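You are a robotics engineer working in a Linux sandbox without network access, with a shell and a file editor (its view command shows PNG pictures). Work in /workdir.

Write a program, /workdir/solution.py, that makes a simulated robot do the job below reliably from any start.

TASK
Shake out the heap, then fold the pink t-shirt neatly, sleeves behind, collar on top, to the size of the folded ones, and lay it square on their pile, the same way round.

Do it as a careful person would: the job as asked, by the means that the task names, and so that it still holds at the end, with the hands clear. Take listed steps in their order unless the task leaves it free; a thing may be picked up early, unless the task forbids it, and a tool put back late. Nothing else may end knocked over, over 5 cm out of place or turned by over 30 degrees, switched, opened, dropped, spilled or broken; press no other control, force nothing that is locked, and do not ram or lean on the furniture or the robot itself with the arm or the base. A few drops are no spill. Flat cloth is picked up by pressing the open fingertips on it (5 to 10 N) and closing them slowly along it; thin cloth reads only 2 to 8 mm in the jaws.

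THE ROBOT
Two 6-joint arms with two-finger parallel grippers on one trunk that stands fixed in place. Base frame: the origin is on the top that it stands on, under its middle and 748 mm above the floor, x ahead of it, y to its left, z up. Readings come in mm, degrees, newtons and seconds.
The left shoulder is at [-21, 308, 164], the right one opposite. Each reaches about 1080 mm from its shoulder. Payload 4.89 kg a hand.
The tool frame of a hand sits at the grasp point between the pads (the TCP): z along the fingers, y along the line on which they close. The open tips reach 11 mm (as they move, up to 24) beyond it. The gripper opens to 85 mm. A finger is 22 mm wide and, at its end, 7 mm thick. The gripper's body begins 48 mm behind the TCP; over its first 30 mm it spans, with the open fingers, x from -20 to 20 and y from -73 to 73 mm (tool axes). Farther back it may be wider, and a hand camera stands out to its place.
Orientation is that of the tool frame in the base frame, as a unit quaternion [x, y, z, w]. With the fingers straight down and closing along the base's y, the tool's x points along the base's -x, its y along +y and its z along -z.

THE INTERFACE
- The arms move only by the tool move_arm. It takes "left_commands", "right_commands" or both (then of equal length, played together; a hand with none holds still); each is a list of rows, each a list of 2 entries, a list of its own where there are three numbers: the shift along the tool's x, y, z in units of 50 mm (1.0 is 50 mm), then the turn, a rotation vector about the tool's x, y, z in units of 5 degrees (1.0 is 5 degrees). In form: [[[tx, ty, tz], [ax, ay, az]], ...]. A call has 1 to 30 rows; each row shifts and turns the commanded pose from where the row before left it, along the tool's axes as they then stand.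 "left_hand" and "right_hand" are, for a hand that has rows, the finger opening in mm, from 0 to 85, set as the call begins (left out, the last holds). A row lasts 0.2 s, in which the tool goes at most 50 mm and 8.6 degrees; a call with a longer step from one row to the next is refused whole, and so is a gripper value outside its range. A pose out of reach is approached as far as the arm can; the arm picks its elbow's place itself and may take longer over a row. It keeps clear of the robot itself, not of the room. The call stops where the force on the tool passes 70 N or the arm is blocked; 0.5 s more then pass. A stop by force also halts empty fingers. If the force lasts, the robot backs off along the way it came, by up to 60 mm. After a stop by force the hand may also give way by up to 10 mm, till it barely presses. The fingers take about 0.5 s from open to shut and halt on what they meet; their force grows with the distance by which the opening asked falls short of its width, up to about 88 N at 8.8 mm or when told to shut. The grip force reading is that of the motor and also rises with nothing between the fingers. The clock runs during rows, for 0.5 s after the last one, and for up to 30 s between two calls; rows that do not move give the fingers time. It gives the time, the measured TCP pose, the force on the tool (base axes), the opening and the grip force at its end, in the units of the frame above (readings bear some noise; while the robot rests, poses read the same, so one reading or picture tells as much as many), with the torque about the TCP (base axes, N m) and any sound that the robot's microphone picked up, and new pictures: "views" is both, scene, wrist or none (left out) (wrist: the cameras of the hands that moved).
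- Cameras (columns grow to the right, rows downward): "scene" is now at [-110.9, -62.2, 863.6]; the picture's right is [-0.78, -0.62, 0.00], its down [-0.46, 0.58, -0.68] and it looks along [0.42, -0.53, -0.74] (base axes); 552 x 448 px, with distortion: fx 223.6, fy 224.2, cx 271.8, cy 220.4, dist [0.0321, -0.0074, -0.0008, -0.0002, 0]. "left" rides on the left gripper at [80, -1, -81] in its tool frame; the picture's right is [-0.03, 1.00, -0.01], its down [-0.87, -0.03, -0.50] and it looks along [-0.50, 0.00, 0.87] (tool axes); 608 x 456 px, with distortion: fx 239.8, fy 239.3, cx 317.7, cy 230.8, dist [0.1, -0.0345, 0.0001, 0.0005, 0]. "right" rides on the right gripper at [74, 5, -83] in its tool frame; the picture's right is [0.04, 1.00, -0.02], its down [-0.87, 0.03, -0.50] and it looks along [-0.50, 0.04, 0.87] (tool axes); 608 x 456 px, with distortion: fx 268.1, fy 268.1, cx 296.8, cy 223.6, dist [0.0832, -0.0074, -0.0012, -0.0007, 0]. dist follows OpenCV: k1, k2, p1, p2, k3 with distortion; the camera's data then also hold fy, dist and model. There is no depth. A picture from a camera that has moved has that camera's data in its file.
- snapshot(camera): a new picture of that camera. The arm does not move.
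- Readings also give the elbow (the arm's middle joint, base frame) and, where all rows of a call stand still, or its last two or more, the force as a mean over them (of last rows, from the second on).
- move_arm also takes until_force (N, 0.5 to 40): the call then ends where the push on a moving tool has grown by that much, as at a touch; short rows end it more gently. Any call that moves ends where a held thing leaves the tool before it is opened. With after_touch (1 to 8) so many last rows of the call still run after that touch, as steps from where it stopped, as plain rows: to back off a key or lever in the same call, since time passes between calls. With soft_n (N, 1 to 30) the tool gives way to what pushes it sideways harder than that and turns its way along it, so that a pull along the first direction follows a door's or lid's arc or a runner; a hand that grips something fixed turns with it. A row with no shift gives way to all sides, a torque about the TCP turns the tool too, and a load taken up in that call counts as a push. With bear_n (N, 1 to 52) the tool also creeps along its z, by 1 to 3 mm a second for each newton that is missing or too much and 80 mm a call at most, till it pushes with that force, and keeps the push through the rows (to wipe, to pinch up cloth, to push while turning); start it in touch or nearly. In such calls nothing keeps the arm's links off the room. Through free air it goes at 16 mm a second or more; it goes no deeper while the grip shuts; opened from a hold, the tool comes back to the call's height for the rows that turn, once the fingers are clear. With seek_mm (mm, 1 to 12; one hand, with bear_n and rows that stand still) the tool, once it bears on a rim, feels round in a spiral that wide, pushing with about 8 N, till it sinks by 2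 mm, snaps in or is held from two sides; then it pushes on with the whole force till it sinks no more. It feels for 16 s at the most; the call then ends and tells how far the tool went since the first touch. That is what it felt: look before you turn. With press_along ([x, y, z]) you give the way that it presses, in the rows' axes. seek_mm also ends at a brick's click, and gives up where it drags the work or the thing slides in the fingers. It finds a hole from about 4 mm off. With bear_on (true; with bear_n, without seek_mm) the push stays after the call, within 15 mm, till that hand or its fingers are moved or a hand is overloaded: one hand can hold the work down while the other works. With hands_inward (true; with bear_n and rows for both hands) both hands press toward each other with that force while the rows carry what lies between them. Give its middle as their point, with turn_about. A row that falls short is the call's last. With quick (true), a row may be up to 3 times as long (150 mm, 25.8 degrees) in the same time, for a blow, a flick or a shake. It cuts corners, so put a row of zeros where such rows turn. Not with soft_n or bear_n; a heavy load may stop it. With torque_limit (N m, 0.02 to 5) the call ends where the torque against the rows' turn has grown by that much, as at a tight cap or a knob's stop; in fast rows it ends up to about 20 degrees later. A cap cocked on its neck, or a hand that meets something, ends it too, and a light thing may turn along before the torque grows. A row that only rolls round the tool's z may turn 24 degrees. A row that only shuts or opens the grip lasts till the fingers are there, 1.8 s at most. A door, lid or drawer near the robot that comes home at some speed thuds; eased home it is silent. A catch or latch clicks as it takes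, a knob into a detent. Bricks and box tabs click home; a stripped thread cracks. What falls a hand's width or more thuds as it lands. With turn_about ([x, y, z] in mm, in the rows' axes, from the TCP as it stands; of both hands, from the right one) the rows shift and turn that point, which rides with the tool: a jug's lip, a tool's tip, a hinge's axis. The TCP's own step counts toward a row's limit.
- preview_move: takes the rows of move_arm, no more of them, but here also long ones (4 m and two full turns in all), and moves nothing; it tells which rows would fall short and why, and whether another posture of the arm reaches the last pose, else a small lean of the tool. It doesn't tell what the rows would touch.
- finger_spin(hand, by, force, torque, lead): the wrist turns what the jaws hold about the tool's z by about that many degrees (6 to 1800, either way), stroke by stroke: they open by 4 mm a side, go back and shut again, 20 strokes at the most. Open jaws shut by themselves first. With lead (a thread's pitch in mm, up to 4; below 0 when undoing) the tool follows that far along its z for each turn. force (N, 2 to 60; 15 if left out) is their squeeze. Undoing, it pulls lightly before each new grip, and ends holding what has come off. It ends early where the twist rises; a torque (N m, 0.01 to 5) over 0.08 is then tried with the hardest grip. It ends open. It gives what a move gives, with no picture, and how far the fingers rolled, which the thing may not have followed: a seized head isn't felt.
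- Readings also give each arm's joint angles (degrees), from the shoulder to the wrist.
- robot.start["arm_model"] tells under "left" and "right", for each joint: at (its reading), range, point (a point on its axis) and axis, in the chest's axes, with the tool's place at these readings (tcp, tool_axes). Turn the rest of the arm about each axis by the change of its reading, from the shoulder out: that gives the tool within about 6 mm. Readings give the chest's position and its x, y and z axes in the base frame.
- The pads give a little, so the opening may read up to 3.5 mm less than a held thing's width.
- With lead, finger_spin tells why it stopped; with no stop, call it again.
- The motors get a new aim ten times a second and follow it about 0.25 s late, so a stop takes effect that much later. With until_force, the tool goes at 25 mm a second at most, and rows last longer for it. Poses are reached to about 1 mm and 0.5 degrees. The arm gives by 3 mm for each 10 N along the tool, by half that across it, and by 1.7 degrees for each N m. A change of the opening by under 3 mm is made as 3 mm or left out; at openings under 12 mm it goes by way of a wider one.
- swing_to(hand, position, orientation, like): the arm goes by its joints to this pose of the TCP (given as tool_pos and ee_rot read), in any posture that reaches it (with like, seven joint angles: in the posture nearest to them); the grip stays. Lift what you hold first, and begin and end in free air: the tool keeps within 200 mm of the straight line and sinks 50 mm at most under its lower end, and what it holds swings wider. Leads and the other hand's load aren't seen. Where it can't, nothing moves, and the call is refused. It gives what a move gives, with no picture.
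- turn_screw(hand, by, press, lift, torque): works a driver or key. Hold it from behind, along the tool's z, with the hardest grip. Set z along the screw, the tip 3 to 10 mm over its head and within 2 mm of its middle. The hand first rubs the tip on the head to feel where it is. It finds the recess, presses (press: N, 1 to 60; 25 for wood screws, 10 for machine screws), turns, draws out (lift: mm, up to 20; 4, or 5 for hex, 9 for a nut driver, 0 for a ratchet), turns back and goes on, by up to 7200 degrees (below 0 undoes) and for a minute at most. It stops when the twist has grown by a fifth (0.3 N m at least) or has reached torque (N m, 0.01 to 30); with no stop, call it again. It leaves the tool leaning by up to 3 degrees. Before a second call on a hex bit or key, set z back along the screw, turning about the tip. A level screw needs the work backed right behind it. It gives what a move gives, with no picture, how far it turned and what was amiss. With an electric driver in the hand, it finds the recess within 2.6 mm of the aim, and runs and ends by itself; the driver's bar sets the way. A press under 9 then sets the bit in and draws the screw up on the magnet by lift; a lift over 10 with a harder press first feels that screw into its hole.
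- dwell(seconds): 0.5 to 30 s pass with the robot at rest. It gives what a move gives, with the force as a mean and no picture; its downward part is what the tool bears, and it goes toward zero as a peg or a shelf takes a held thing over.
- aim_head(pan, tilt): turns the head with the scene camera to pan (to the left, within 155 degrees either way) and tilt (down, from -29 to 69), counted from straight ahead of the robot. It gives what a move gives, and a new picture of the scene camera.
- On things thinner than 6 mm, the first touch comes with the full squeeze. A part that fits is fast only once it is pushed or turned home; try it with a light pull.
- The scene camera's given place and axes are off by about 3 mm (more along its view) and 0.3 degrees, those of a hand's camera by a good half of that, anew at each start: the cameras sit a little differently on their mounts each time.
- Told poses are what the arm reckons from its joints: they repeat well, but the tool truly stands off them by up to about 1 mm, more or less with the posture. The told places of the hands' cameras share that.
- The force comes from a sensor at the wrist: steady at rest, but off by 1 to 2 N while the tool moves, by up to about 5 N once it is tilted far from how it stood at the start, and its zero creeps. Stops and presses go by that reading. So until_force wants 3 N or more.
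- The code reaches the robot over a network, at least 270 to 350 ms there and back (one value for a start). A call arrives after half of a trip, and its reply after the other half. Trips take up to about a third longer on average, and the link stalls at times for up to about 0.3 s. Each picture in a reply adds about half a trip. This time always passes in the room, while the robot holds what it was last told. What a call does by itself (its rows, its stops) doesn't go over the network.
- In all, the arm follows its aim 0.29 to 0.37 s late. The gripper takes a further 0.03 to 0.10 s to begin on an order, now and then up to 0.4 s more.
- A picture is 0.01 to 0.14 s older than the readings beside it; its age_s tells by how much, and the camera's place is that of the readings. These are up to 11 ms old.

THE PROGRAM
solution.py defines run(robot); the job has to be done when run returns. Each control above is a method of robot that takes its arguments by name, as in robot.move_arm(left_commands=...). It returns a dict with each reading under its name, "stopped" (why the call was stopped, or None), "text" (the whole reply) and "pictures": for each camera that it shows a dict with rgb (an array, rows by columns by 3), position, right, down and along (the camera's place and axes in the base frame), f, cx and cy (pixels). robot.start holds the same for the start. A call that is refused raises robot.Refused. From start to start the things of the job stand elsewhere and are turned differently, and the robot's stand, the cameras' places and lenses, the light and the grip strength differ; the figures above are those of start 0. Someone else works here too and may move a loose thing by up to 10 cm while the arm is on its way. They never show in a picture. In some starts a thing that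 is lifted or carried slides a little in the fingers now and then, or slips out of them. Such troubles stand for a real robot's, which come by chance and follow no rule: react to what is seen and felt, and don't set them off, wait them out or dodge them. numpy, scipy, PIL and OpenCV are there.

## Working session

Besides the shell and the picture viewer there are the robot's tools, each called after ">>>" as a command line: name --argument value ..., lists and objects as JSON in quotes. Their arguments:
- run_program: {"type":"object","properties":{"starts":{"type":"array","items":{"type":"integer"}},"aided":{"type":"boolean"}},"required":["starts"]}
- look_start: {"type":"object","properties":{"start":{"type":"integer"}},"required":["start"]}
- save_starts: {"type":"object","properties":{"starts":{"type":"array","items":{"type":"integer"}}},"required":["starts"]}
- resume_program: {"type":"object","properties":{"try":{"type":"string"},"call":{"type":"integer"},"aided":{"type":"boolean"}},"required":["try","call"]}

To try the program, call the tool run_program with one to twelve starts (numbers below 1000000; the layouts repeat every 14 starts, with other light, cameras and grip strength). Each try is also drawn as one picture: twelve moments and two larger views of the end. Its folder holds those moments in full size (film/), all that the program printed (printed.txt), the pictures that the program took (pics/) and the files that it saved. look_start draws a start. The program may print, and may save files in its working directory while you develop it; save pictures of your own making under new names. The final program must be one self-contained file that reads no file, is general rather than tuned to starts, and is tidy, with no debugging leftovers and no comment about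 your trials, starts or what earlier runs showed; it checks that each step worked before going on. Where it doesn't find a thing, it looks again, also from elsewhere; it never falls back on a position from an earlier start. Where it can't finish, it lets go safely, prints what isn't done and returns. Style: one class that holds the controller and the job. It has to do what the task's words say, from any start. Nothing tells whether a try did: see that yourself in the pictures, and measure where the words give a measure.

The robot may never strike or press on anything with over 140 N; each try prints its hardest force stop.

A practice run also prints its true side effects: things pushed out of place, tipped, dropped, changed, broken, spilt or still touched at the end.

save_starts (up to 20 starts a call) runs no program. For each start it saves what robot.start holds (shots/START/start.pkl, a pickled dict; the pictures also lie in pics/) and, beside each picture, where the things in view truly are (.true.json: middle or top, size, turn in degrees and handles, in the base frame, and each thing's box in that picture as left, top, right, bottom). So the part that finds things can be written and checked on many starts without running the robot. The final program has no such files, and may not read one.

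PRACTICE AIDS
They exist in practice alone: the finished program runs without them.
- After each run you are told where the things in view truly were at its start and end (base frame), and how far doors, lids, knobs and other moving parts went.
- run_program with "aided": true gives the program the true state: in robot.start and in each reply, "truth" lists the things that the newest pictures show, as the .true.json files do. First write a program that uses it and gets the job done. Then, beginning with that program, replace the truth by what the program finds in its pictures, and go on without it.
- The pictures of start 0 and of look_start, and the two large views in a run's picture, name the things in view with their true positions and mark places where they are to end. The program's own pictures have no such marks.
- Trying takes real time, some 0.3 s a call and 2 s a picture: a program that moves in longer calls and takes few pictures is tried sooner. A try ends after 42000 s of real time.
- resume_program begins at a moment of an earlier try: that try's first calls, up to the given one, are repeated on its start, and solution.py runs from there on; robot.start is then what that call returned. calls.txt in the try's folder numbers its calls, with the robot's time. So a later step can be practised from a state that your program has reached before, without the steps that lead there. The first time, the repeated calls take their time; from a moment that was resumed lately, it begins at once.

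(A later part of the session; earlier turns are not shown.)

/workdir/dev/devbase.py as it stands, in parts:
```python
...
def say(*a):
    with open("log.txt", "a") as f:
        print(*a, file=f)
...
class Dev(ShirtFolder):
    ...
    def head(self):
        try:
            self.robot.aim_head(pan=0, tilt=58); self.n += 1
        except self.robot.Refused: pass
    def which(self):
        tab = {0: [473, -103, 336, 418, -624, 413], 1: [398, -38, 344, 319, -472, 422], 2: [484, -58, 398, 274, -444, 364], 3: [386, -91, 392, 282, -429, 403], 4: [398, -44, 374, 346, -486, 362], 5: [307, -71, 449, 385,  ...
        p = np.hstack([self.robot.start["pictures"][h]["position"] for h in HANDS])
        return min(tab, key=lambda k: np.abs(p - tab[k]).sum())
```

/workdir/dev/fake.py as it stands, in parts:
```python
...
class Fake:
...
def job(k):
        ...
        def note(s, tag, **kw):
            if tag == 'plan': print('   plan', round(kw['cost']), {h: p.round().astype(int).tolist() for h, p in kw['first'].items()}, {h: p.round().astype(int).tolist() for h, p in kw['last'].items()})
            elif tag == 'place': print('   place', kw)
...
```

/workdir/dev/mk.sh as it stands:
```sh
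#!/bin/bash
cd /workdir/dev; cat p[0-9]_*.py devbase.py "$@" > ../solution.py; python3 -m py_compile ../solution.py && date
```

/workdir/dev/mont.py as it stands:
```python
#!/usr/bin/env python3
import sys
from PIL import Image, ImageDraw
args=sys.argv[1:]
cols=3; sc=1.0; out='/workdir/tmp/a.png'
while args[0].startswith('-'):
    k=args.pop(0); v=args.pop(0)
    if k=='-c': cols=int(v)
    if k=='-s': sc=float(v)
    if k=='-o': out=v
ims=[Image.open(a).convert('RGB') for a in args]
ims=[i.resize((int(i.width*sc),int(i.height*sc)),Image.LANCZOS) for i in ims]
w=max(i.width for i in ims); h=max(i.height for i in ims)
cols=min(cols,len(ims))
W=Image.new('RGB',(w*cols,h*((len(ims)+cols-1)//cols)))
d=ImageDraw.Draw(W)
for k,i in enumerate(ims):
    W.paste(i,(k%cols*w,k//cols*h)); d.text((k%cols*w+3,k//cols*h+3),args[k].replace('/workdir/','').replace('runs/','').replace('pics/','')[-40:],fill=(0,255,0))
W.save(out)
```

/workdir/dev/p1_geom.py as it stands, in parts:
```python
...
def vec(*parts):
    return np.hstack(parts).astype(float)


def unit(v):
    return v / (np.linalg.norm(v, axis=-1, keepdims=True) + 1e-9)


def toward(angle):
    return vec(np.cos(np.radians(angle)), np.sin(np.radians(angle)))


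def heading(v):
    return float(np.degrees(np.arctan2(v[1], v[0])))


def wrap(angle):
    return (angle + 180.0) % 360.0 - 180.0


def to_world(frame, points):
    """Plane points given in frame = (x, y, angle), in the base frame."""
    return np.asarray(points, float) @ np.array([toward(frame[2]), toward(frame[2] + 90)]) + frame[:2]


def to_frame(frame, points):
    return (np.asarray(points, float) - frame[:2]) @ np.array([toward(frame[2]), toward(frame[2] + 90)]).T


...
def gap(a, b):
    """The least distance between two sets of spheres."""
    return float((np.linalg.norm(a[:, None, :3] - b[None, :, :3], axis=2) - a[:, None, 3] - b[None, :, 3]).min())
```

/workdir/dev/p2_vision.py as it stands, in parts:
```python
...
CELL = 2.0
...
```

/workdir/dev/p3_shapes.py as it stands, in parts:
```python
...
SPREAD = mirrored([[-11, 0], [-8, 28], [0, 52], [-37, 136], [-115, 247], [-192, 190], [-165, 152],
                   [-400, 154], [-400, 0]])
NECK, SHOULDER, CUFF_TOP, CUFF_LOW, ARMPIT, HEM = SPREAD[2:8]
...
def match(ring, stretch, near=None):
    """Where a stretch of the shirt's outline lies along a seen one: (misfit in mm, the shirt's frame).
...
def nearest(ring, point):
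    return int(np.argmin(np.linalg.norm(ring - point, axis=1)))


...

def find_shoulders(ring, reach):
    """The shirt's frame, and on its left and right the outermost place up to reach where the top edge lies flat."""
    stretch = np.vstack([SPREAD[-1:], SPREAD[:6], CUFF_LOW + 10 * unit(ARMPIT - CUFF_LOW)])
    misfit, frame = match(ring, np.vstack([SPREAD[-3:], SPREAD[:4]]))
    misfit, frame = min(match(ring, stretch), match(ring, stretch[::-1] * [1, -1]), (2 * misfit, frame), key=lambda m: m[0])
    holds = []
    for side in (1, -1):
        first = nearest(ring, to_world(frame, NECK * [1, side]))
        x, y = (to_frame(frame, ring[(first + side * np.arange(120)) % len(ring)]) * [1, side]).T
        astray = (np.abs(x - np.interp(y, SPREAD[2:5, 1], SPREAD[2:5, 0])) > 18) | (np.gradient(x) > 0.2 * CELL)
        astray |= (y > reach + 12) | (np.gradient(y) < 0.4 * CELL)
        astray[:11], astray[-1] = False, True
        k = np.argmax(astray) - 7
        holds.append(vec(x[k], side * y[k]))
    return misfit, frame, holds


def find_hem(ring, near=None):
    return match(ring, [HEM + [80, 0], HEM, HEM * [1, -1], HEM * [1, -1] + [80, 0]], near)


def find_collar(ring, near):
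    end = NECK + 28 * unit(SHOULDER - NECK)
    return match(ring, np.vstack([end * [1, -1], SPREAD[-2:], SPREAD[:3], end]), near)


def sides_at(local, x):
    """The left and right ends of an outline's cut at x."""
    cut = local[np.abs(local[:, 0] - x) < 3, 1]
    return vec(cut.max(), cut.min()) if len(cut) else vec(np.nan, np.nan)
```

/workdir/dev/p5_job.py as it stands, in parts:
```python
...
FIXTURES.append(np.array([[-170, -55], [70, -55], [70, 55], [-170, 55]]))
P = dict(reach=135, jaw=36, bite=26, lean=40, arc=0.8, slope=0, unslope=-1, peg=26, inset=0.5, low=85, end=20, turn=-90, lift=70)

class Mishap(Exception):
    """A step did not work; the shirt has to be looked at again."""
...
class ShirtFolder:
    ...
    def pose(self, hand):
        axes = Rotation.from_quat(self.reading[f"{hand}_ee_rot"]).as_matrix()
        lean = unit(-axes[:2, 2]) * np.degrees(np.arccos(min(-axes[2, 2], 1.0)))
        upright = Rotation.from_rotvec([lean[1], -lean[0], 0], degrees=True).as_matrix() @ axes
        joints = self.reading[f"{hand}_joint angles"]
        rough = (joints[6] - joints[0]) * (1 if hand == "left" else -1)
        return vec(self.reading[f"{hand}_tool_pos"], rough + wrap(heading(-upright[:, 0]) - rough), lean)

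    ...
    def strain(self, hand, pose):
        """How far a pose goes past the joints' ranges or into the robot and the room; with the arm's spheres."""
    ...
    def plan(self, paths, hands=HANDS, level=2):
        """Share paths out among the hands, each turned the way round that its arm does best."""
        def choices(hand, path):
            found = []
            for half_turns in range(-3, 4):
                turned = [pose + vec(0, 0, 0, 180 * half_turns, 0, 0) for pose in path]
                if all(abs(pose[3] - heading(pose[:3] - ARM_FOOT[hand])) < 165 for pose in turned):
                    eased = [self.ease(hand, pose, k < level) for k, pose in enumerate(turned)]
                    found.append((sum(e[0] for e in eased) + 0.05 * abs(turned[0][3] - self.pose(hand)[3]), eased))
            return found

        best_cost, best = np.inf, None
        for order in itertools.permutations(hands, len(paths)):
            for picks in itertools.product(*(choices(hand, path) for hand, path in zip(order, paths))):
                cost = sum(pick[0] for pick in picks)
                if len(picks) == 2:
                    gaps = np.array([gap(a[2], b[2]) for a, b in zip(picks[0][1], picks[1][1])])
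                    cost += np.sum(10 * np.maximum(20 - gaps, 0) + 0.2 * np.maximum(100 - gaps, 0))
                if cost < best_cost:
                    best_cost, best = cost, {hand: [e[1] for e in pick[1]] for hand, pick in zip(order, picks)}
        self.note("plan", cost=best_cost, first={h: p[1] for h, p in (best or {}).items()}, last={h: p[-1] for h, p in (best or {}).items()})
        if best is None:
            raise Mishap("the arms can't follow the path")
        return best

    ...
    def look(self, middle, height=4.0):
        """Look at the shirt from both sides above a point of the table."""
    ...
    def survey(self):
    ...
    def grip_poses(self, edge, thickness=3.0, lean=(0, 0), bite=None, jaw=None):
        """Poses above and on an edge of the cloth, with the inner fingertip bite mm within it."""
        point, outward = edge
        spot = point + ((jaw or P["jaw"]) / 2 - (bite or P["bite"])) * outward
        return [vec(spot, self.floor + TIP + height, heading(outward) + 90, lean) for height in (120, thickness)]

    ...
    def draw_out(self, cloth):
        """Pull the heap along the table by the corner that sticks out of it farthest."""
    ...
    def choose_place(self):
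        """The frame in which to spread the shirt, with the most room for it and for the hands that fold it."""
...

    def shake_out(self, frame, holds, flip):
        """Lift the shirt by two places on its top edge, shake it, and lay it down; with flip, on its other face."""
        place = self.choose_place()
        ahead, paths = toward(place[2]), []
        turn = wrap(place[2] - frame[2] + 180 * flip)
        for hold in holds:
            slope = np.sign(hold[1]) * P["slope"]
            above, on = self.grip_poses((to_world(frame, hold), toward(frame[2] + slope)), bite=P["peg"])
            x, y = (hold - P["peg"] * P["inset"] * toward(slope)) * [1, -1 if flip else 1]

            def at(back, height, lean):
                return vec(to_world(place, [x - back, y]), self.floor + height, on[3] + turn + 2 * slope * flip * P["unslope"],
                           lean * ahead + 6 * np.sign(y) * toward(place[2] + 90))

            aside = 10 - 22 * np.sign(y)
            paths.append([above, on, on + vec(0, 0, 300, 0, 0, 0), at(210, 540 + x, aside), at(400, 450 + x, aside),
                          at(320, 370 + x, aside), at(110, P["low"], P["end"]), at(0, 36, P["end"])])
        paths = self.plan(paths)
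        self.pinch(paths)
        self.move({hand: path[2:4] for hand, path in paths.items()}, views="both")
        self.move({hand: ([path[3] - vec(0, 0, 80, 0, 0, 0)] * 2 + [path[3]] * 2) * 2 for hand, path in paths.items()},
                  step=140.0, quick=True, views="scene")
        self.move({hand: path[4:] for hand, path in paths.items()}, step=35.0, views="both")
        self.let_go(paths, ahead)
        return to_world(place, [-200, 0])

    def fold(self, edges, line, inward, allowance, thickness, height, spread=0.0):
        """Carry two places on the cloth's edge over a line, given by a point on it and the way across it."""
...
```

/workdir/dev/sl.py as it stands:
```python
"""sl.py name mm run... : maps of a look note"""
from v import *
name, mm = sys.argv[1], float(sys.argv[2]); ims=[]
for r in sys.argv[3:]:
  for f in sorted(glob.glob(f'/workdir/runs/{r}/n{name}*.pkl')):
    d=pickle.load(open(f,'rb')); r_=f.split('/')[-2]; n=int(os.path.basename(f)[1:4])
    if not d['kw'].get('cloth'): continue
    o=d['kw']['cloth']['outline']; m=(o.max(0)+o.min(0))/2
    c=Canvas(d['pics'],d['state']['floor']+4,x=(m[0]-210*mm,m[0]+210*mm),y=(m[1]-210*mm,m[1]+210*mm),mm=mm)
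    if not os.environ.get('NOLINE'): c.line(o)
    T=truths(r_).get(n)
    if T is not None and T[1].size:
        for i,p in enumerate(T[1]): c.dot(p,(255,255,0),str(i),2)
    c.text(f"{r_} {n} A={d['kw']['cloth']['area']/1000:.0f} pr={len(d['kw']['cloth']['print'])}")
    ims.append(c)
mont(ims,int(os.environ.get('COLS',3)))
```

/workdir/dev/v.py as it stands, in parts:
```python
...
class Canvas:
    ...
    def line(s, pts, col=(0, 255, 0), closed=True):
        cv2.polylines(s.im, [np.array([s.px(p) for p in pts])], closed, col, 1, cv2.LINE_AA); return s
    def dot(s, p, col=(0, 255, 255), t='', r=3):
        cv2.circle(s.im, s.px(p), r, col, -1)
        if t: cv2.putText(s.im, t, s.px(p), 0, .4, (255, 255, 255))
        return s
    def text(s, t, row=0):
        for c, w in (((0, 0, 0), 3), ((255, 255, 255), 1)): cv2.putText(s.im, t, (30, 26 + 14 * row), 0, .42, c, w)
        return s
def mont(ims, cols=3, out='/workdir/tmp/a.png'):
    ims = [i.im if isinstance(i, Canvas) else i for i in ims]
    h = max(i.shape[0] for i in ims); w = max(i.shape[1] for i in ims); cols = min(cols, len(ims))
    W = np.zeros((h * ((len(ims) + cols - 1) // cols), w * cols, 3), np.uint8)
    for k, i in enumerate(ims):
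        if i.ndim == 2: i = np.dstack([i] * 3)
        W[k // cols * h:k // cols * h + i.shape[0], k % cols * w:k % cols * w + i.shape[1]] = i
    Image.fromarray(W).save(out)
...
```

View /workdir/tmp/b.png

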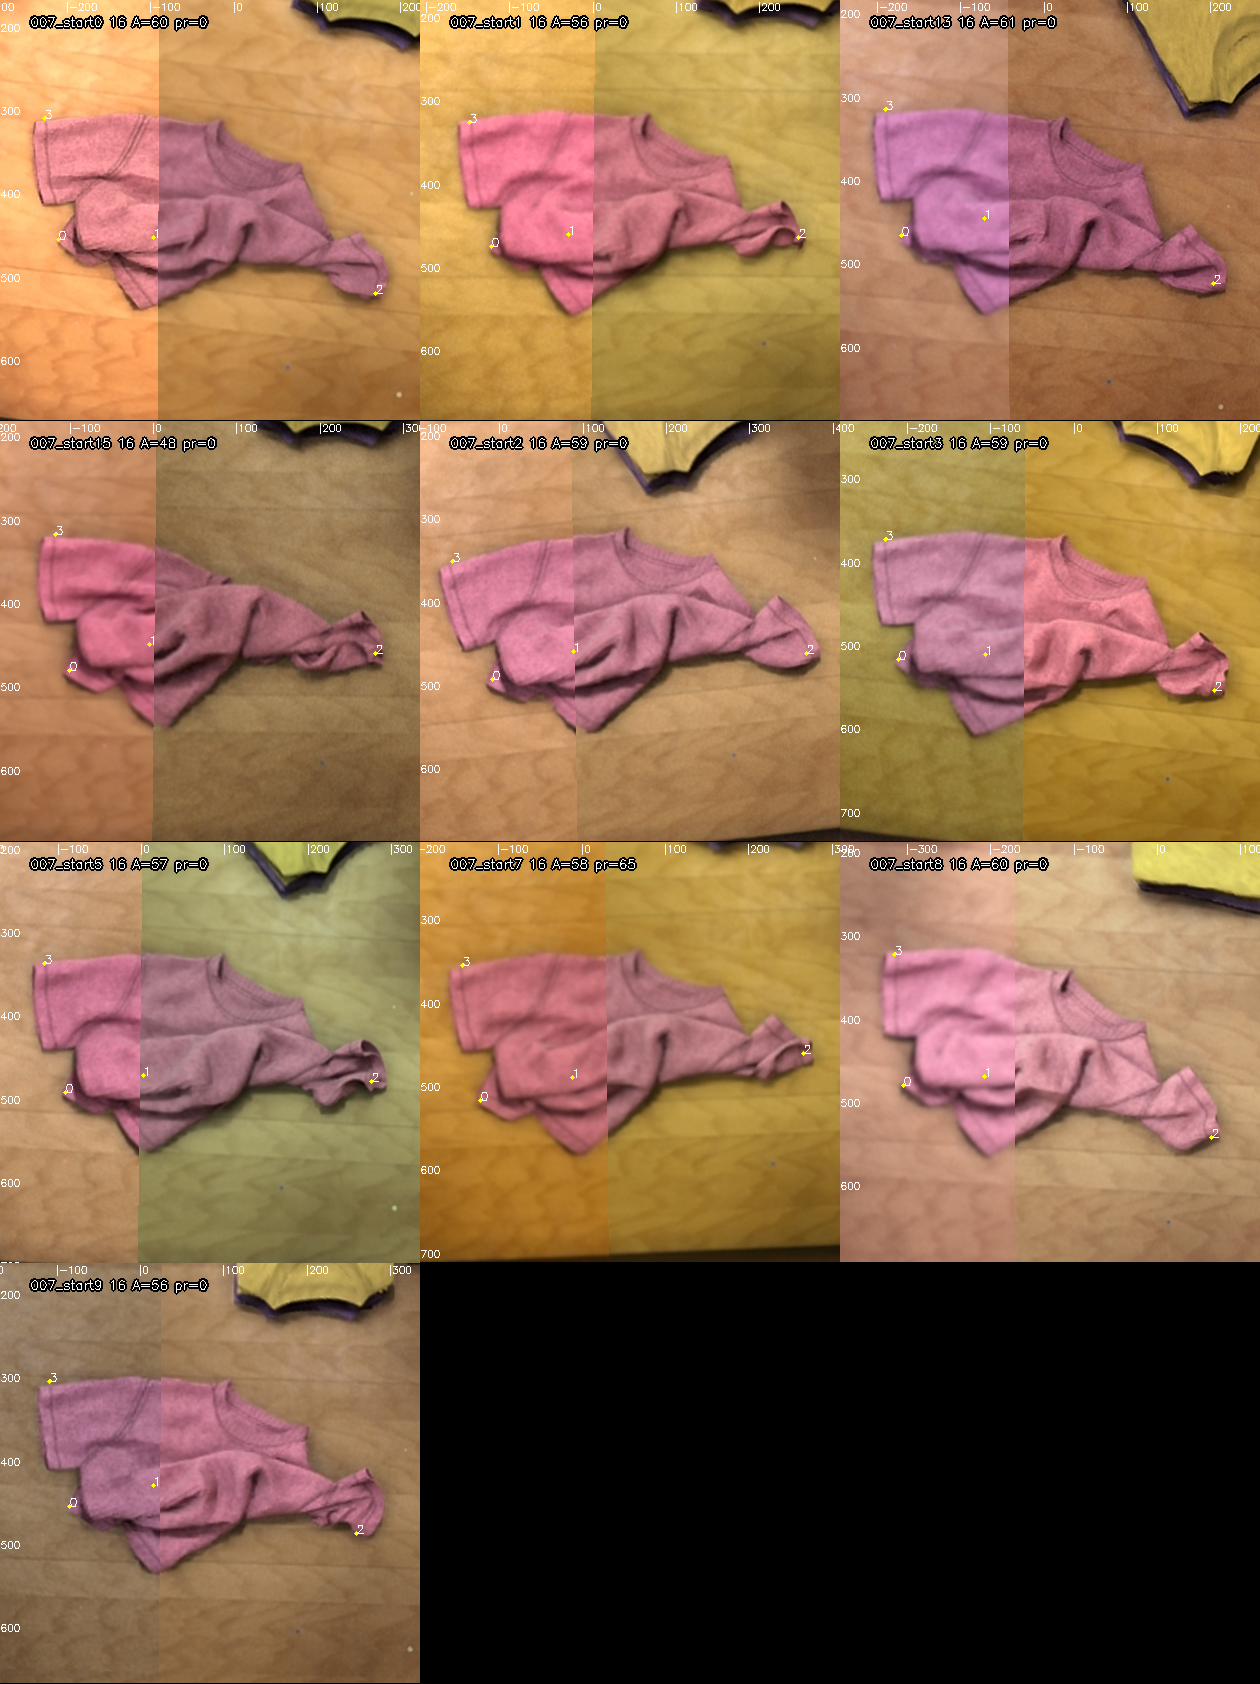

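View /workdir/tmp/a.png

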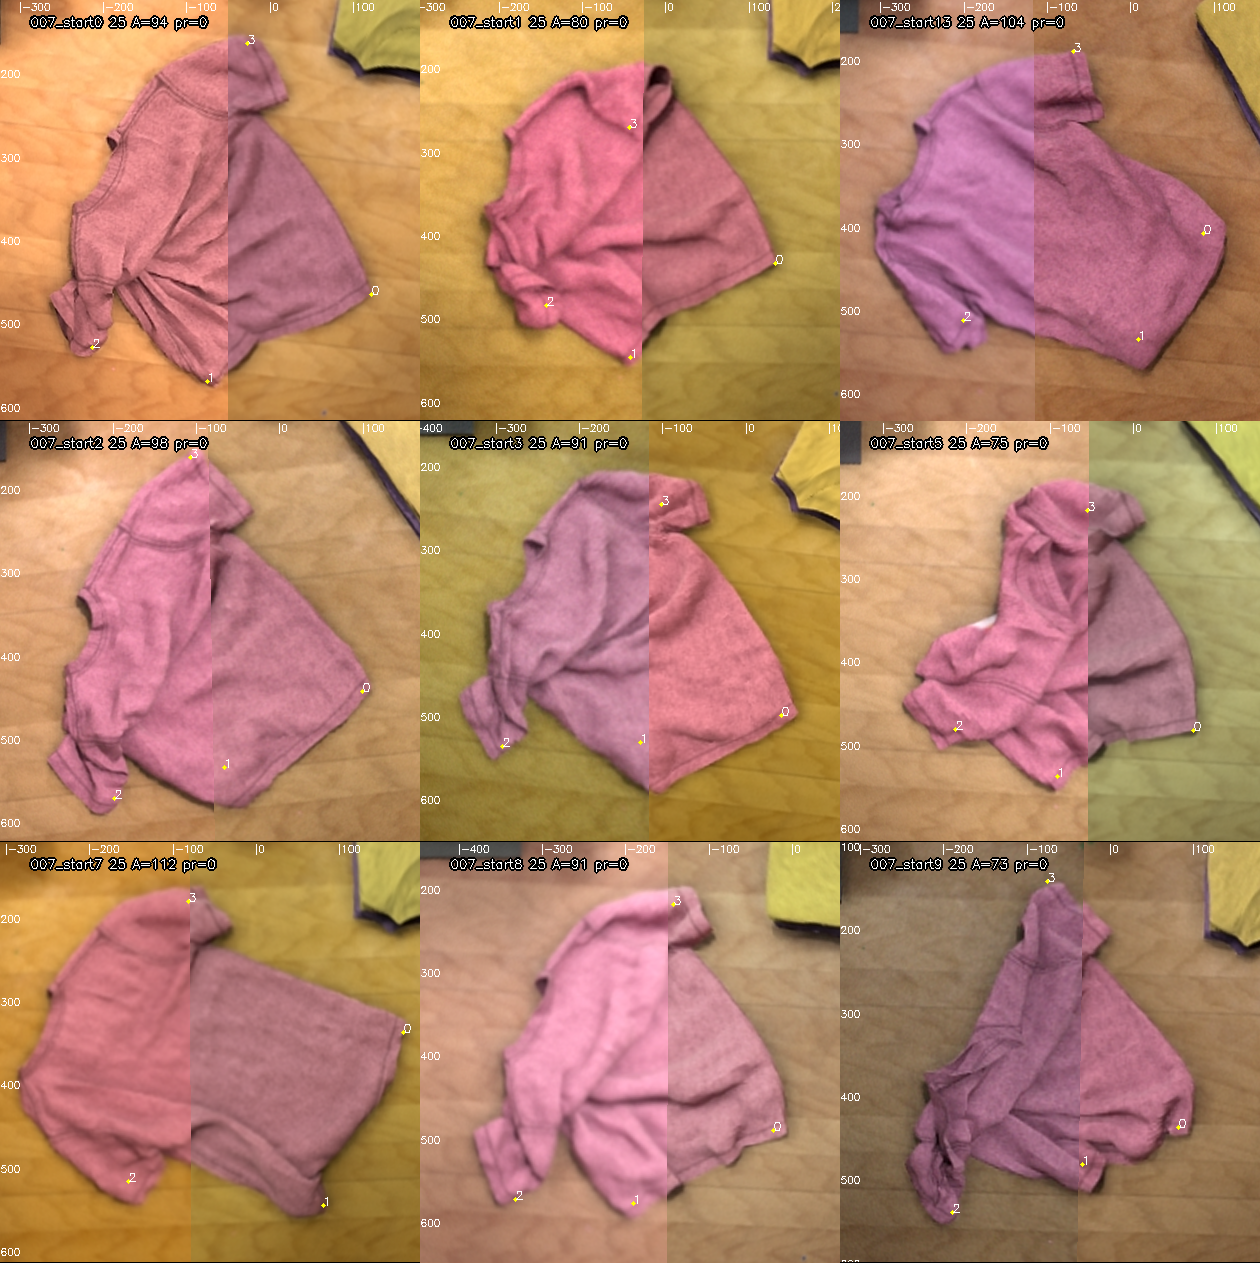

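```bash
cd /workdir/dev && NOLINE=1 python3 sl.py '0[23][64]_look' 1.2 007_start4 007_start12 007_start2 && cp ../tmp/a.png ../tmp/b.png; ls ../runs/007_start7/pics | grep png | tr '\n' ' '; python3 mont.py -c 3 -s 0.7 $(ls ../runs/007_start7/pics/*.png | tail -9 | head -7 | sed 4d) && python3 - <<'E'
from PIL import Image
a=Image.open('/workdir/tmp/a.png'); b=Image.open('/workdir/tmp/b.png')
W=Image.new('RGB',(max(a.width,b.width),a.height+b.height)); W.paste(b,(0,0)); W.paste(a,(0,b.height)); W.save('/workdir/tmp/a.png')
E
```

```text
000_left.png 000_right.png 000_scene.png 001_scene.png 002_left.png 002_right.png 006_left.png 006_right.png 008_right.png 009_right.png 010_left.png 010_right.png 013_right.png 022_left.png 022_right.png 023_left.png 023_right.png 028_left.png 028_right.png 028_scene.png 029_scene.png 030_left.png 030_right.png 030_scene.png 032_left.png 032_right.png 
```

View /workdir/tmp/a.png

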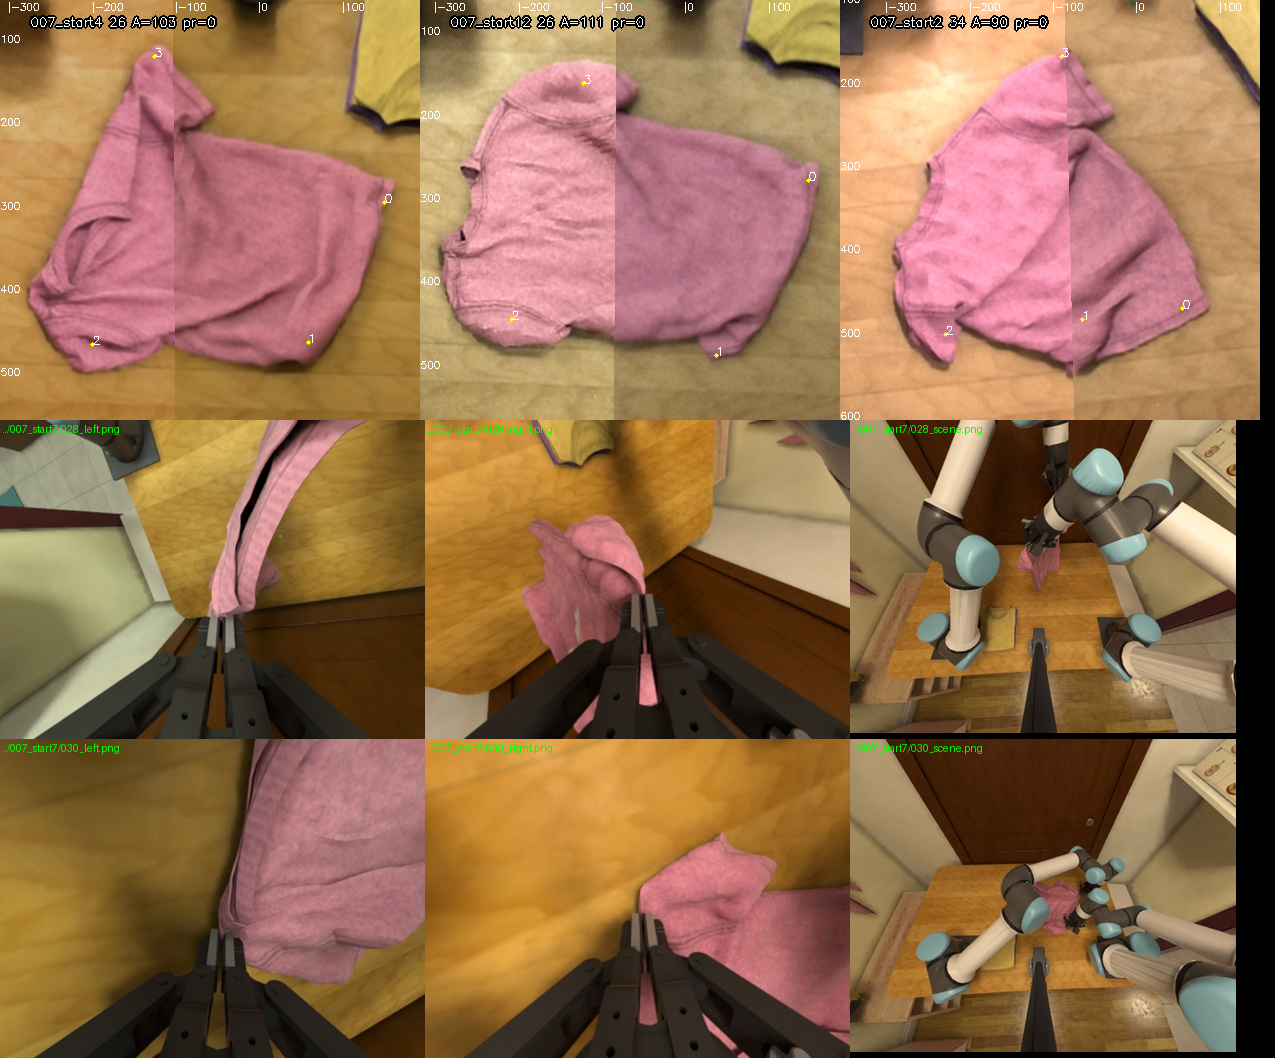

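```bash
cd /workdir/dev && python3 - <<'E'
s=open('p3_shapes.py').read()
a=s.index("def find_shoulders"); b=s.index("def find_hem")
s=s[:a]+'''def find_sleeve(ring):
    """Match one flat sleeve with its shoulder and the neck."""
    stretch = np.vstack([SPREAD[-2:], SPREAD[:6], CUFF_LOW + 10 * unit(ARMPIT - CUFF_LOW)])
    return min(match(ring, stretch), match(ring, stretch[::-1] * [1, -1]), key=lambda m: m[0])


def shoulder_holds(ring, frame, reach):
    """On each side of the neck, the outermost place up to reach mm from it where the top edge lies bare.

    A hold is the place on the table, the way that the shirt's x points there, and the place on the shirt.
    """
    holds = []
    seam = vec(0, np.cumsum(np.linalg.norm(np.diff(SPREAD[2:5], axis=0), axis=1)))
    for side in (1, -1):
        first = nearest(ring, to_world(frame, NECK * [1, side]))
        edge = ring[(first + side * np.arange(round((reach + 26) / CELL))) % len(ring)]
        x, y = (to_frame(frame, edge) * [1, side]).T
        slope = ndimage.gaussian_filter1d(np.degrees(np.arctan2(-np.gradient(x), np.gradient(y))), 2)
        astray = (slope < 0) | (slope > 80)
        astray[:16], astray[-1] = False, True
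        k = np.argmax(astray) - 12
        twist = side * (np.mean(slope[max(k - 8, 0):k + 9]) - 28)
        holds.append((edge[k], frame[2] + twist, vec(*[np.interp(k * CELL, seam, c) for c in SPREAD[2:5].T]) * [1, side]))
    return holds


'''+s[b:]
s=s.replace("[-400, 154], [-400, 0]","[-415, 154], [-415, 0]")
open('p3_shapes.py','w').write(s)
s=open('p5_job.py').read()
a=s.index("    def shake_out"); b=s.index("        paths = self.plan(paths)",a)
s=s[:a]+'''    def shake_out(self, holds, flip):
        """Lift the shirt by two places on its top edge, shake it, and lay it down; with flip, on its other face."""
        place = self.choose_place()
        ahead, paths = toward(place[2]), []
        mirror = vec(1, -1 if flip else 1)
        lopsided = (holds[0][2] + holds[1][2])[1] * mirror[1]
        for point, facing, spot in holds:
            above, on = self.grip_poses((point, toward(facing)), bite=P["peg"])
            x, y = spot * mirror - [P["peg"] / 2, 0]
            y += np.sign(y) * P["taut"]
            yaw = on[3] + wrap(place[2] - facing + 180 * flip)

            def at(back, off, height, lean):
                return vec(to_world(place, [x - back, y - off * lopsided]), self.floor + height, yaw,
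                           lean * ahead + 6 * np.sign(y) * toward(place[2] + 90))

            aside = 10 - 22 * np.sign(y)
            paths.append([above, on, on + vec(-60 * toward(facing), 250, 0, 0, 0), at(210, 0.5, 540 + x, aside), at(P["back"], 0.7, 460 + x, aside),
                          at(P["back"] - 90, 1, 380 + x, aside), at(110, 1, P["low"], P["end"]), at(0, 0, 36, P["end"])])
'''+s[b:]
s=s.replace("""                    gaps = np.array([gap(a[2], b[2]) for a, b in zip(picks[0][1], picks[1][1])])
""","""                    gaps = np.array([gap(a, b) for a, b in zip(picks[0][2], picks[1][2])])
""")
s=s.replace("""                    found.append((sum(e[0] for e in eased) + 0.05 * abs(turned[0][3] - self.pose(hand)[3]), eased))
""","""                    way_there = [self.strain(hand, pose)[1] for pose in np.linspace(self.pose(hand), eased[0][1], 8)[1:-1]]
                    cost = sum(e[0] for e in eased) + 0.05 * abs(turned[0][3] - self.pose(hand)[3])
                    found.append((cost, [e[1] for e in eased], way_there + [e[2] for e in eased]))
""")
s=s.replace("{hand: [e[1] for e in pick[1]] for hand, pick in zip(order, picks)}","{hand: pick[1] for hand, pick in zip(order, picks)}")
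s=s.replace("""        if best is None:
            raise Mishap("the arms""","""        if best_cost > 900:
            raise Mishap("the arms""")
a=s.index("P = dict("); b=s.index("\n",a)
s=s[:a]+"P = dict(reach=112, jaw=36, bite=20, lean=40, arc=0.8, peg=14, low=85, end=20, turn=0, lift=70, taut=0, back=400, shake=80)"+s[b:]
s=s.replace("vec(0, 0, 80, 0, 0, 0)] * 2",'vec(0, 0, P["shake"], 0, 0, 0)] * 2')
open('p5_job.py','w').write(s)
E
cat > x3.py <<'E'
def run(robot):
    j = Dev(robot)
    k = j.which()
    P.update({0: dict(reach=112, bite=14),
              1: dict(reach=95, lean=55),
              2: dict(reach=130, bite=14, lean=25),
              3: dict(reach=112, taut=4, bite=26),
              4: dict(reach=112, low=130, peg=10, lean=25),
              5: dict(reach=122, end=0, back=450, bite=14, lean=55),
              7: dict(reach=145, taut=3),
              8: dict(reach=112, low=50, back=450),
              9: dict(reach=122, peg=10, taut=3, bite=10),
              12: dict(reach=105, end=35),
              13: dict(reach=122, back=350, low=130),
              15: dict(reach=130, end=0, low=50, taut=6)}[k])
    say(k, P)
    j.head()
    try:
        heap = j.survey()
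        cloth = j.look(heap["middle"])
        cloth = j.look(j.draw_out(cloth))
        misfit, frame = find_sleeve(cloth["outline"])
        for flip in (True, False, False):
            holds = shoulder_holds(cloth["outline"], frame, 112 if flip else P["reach"])
            j.note("shoulders", misfit=misfit, frame=frame, holds=holds)
            cloth = j.look(j.shake_out(holds, flip))
            frame = j.choose_place()
            if cloth["area"] > 128000: break
            if np.linalg.norm(cloth["outline"] - frame[:2], axis=1).min() > 45: return
        else:
            return
        m, frame = find_hem(cloth["outline"], frame)
        m2, collar = find_collar(cloth["outline"], frame)
        hem = to_world(frame, [HEM[0], 0])
        frame = vec(collar[:2], heading(collar[:2] - hem))
        j.note("flat", m=m, m2=m2, frame=frame, collar=collar, length=np.linalg.norm(collar[:2] - hem))
        for side in (1, -1):
            ring = cloth["outline"]; local = to_frame(frame, ring)
            cuff = ring[np.argmax(local[:, 1] * side + 0.3 * local[:, 0])]
            x = local[:, 0].min() + 45
            corner = to_world(frame, [x, sides_at(local, x)[(1 - side) // 2]])
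            inward = -side * toward(frame[2] + 90)
            j.fold([(cuff + 8 * inward, None), (corner, None)], to_world(frame, [0, side * 88]), inward, 8, 3, 22)
            cloth = j.look(to_world(frame, [-200, 0]))
            m2, collar = find_collar(cloth["outline"], frame)
            frame = vec(collar[:2], frame[2])
            local = to_frame(frame, cloth["outline"])
            j.note("side", m2=m2, collar=collar, cuts=[sides_at(local, x) for x in (-60, -150, -250, -350)])
        ring = cloth["outline"]
        edges = [(ring[nearest(ring, to_world(frame, [-5, s * 66]))], None) for s in (1, -1)]
        P["bite"] = 26
        j.fold(edges, to_world(frame, [-210, 0]), -toward(frame[2]), -14, 6, 30, 12)
        cloth = j.look(to_world(frame, [-300, 0]), 15)
    except Exception:
        say(traceback.format_exc())
E
cat > dry.py <<'E'
from fake import *
for k in map(int, sys.argv[1:]):
    print('start', k)
    j, heap = job(k)
    j.pink_in = lambda *a: heap
    j.pictures = lambda: []
    j.look(heap['middle']); m = j.draw_out(heap); j.look(m)
    ring = note(f'007_start{k}', '01[67]_look')['kw']['cloth']['outline']
    mis, fr = find_sleeve(ring); holds = shoulder_holds(ring, fr, 112); print(round(mis,1), fr, [(round(h[1]), h[2]) for h in holds])
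    j.look(j.shake_out(holds, True))
    ring = note(f'007_start{k}', '02[56]_look')['kw']['cloth']['outline']
    holds = shoulder_holds(ring, j.choose_place(), 122); print([(round(h[1]), h[2]) for h in holds])
    j.look(j.shake_out(holds, False))
E
python3 dry.py 3 7 12 8 2>&1 | cut -c1-200 | grep -v place | head -40
```

```text
start 3
   plan 0 {'right': [495, -356, 22, 89, 0, 0]} {'right': [533, 165, 36, 89, 0, 0]}
2.6 [397.2  29.6 150.1] [(150, array([-48.6, 152.5])), (142, array([ -27.4, -114.2]))]
   plan 84 {'right': [360, -124, 22, 60, 0, 0], 'left': [481, 106, 22, 52, 0, 0]} {'right': [207, -164, 32, -31, -8, -7], 'left': [426, -319, 32, -31, -5, -20]}
   WARN let_go 1 85 ('right', array([ 201. , -175. ,   39.5,  -30.8,   -7.5,   -6.3]), array([ 30.1, -19.7, 160.3, 150.3,  88.3,  61. ]))
[(-122, array([-25.8, 110.6])), (-151, array([ -54.4, -160.7]))]
   plan 199 {'left': [425, -310, 22, -32, 0, 0], 'right': [201, -160, 22, -61, 0, 0]} {'left': [422, -318, 32, -31, -5, -20], 'right': [203, -155, 32, -31, -8, -7]}
   WARN look 0 13 
start 7
   plan 0 {'right': [518, -256, 22, 98, 0, 0]} {'right': [460, 264, 36, 98, 0, 0]}
2.4 [363.7 110.9 154.1] [(154, array([-48.6, 152.5])), (157, array([-11.3, -77.6]))]
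   plan 74 {'right': [335, -45, 22, 64, 0, 0], 'left': [404, 177, 22, 67, 0, 0]} {'right': [202, -171, 32, -18, 8, -17], 'left': [410, -276, 32, -18, 0, -21]}
[(-71, array([-54.4, 160.7])), (-111, array([ -54.4, -160.7]))]
   plan 81 {'left': [486, -230, 22, 19, 0, 0], 'right': [188, -174, 22, -21, 0, 0]} {'left': [502, -261, 32, -18, 0, -21], 'right': [196, -163, 32, -18, 8, -17]}
start 12
   plan 0 {'right': [372, -373, 22, 89, 0, 0]} {'right': [440, 145, 36, 89, 0, 0]}
2.3 [292.   32.9 149.9] [(148, array([-48.6, 152.5])), (143, array([ -29. , -117.9]))]
   plan 38 {'right': [252, -122, 22, 58, 0, 0], 'left': [382, 105, 22, 53, 0, 0]} {'right': [176, -189, 32, -14, 3, -4], 'left': [433, -274, 32, -14, 1, -21]}
[(-58, array([-52.1, 157.4])), (-115, array([ -54.4, -160.7]))]
   plan 82 {'left': [464, -253, 22, 32, 0, 0], 'right': [158, -200, 22, -25, 9, -4]} {'left': [477, -262, 32, -14, 1, -21], 'right': [169, -181, 32, -14, 3, -4]}
start 8
   plan 1 {'right': [391, -460, 22, 107, 0, 0]} {'right': [518, 60, 36, 107, 0, 0]}
2.9 [374.8 -59.7 142.8] [(142, array([-48.6, 152.5])), (139, array([-18.5, -94.1]))]
   plan 340 {'right': [313, -208, 22, 52, 0, 0], 'left': [447, -1, 22, 49, 0, 0]} {'right': [231, -219, 32, -23, 7, -16], 'left': [447, -343, 32, -23, -2, -11]}
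   WARN shake_out 0 -3 
   WARN let_go 6 28 ('right', array([ 221.6, -242.2,   47. ,  -23. ,    5.3,  -12.9]), array([ -3.2, -36.2, 159.3, 117.1,  77.5,  19.2]))
[(-125, array([-19.3,  95.9])), (-132, array([ -54.4, -160.7]))]
   plan 320 {'left': [443, -346, 22, -35, 0, 0], 'right': [213, -226, 22, 138, 0, 0]} {'left': [449, -343, 32, -23, -2, -11], 'right': [226, -211, 32, 157, 7, -16]}
   WARN pinch 0 8 
   WARN look 0 4 
```

```bash
cd /workdir/dev && python3 - <<'E'
s=open('p3_shapes.py').read()
s=s.replace("""        k = np.argmax(astray) - 12
""","""        k = np.argmax(astray)
        k = max(k - (26 if slope[k] < 0 else 12), 6)
""")
open('p3_shapes.py','w').write(s)
from v import *
ims=[]
for k in (0,1,2,3,4,5,7,8,9,12,13):
    d=note(f'007_start{k}', '01[67]_look'); ring=d['kw']['cloth']['outline']
    mis, fr = find_sleeve(ring); holds = shoulder_holds(ring, fr, 112)
    old=note(f'007_start{k}', '01[67]_shoulders')['kw']; o=to_world(old['frame'],old['holds'][1])
    m=holds[1][0]
    c=Canvas(d['pics'][0],d['state']['floor']+4,x=(m[0]-80,m[0]+130),y=(m[1]-100,m[1]+110),mm=0.7).line(ring).dot(m).dot(o,(255,255,0)).text(f"{k} {holds[1][2]}")
    ims.append(c)
mont(ims,4)
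E
```

```text
(no output)
```

View /workdir/tmp/a.png

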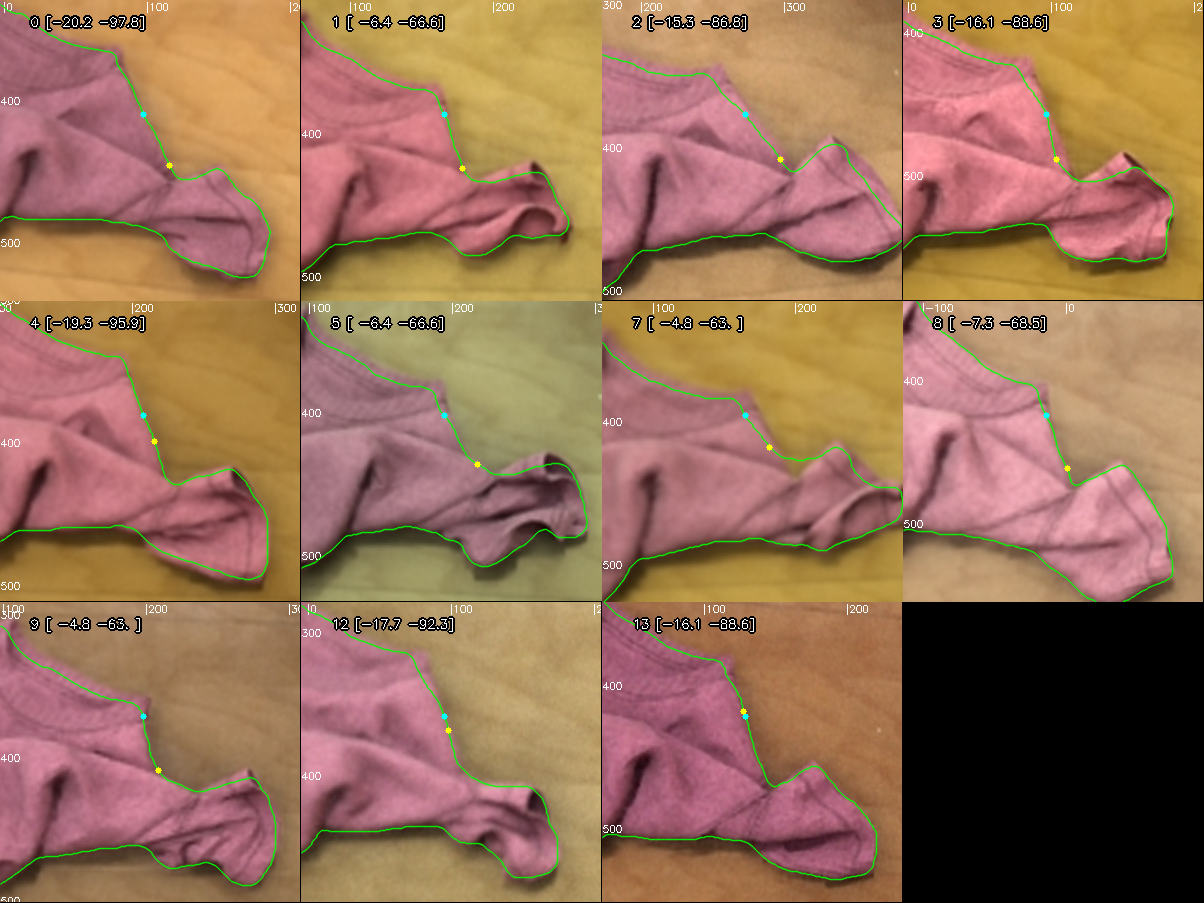

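```bash
cd /workdir/dev && sed -i 's/k - (26 if slope/k - (22 if slope/' p3_shapes.py && ./mk.sh x3.py
```

```text
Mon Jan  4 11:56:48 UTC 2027
```

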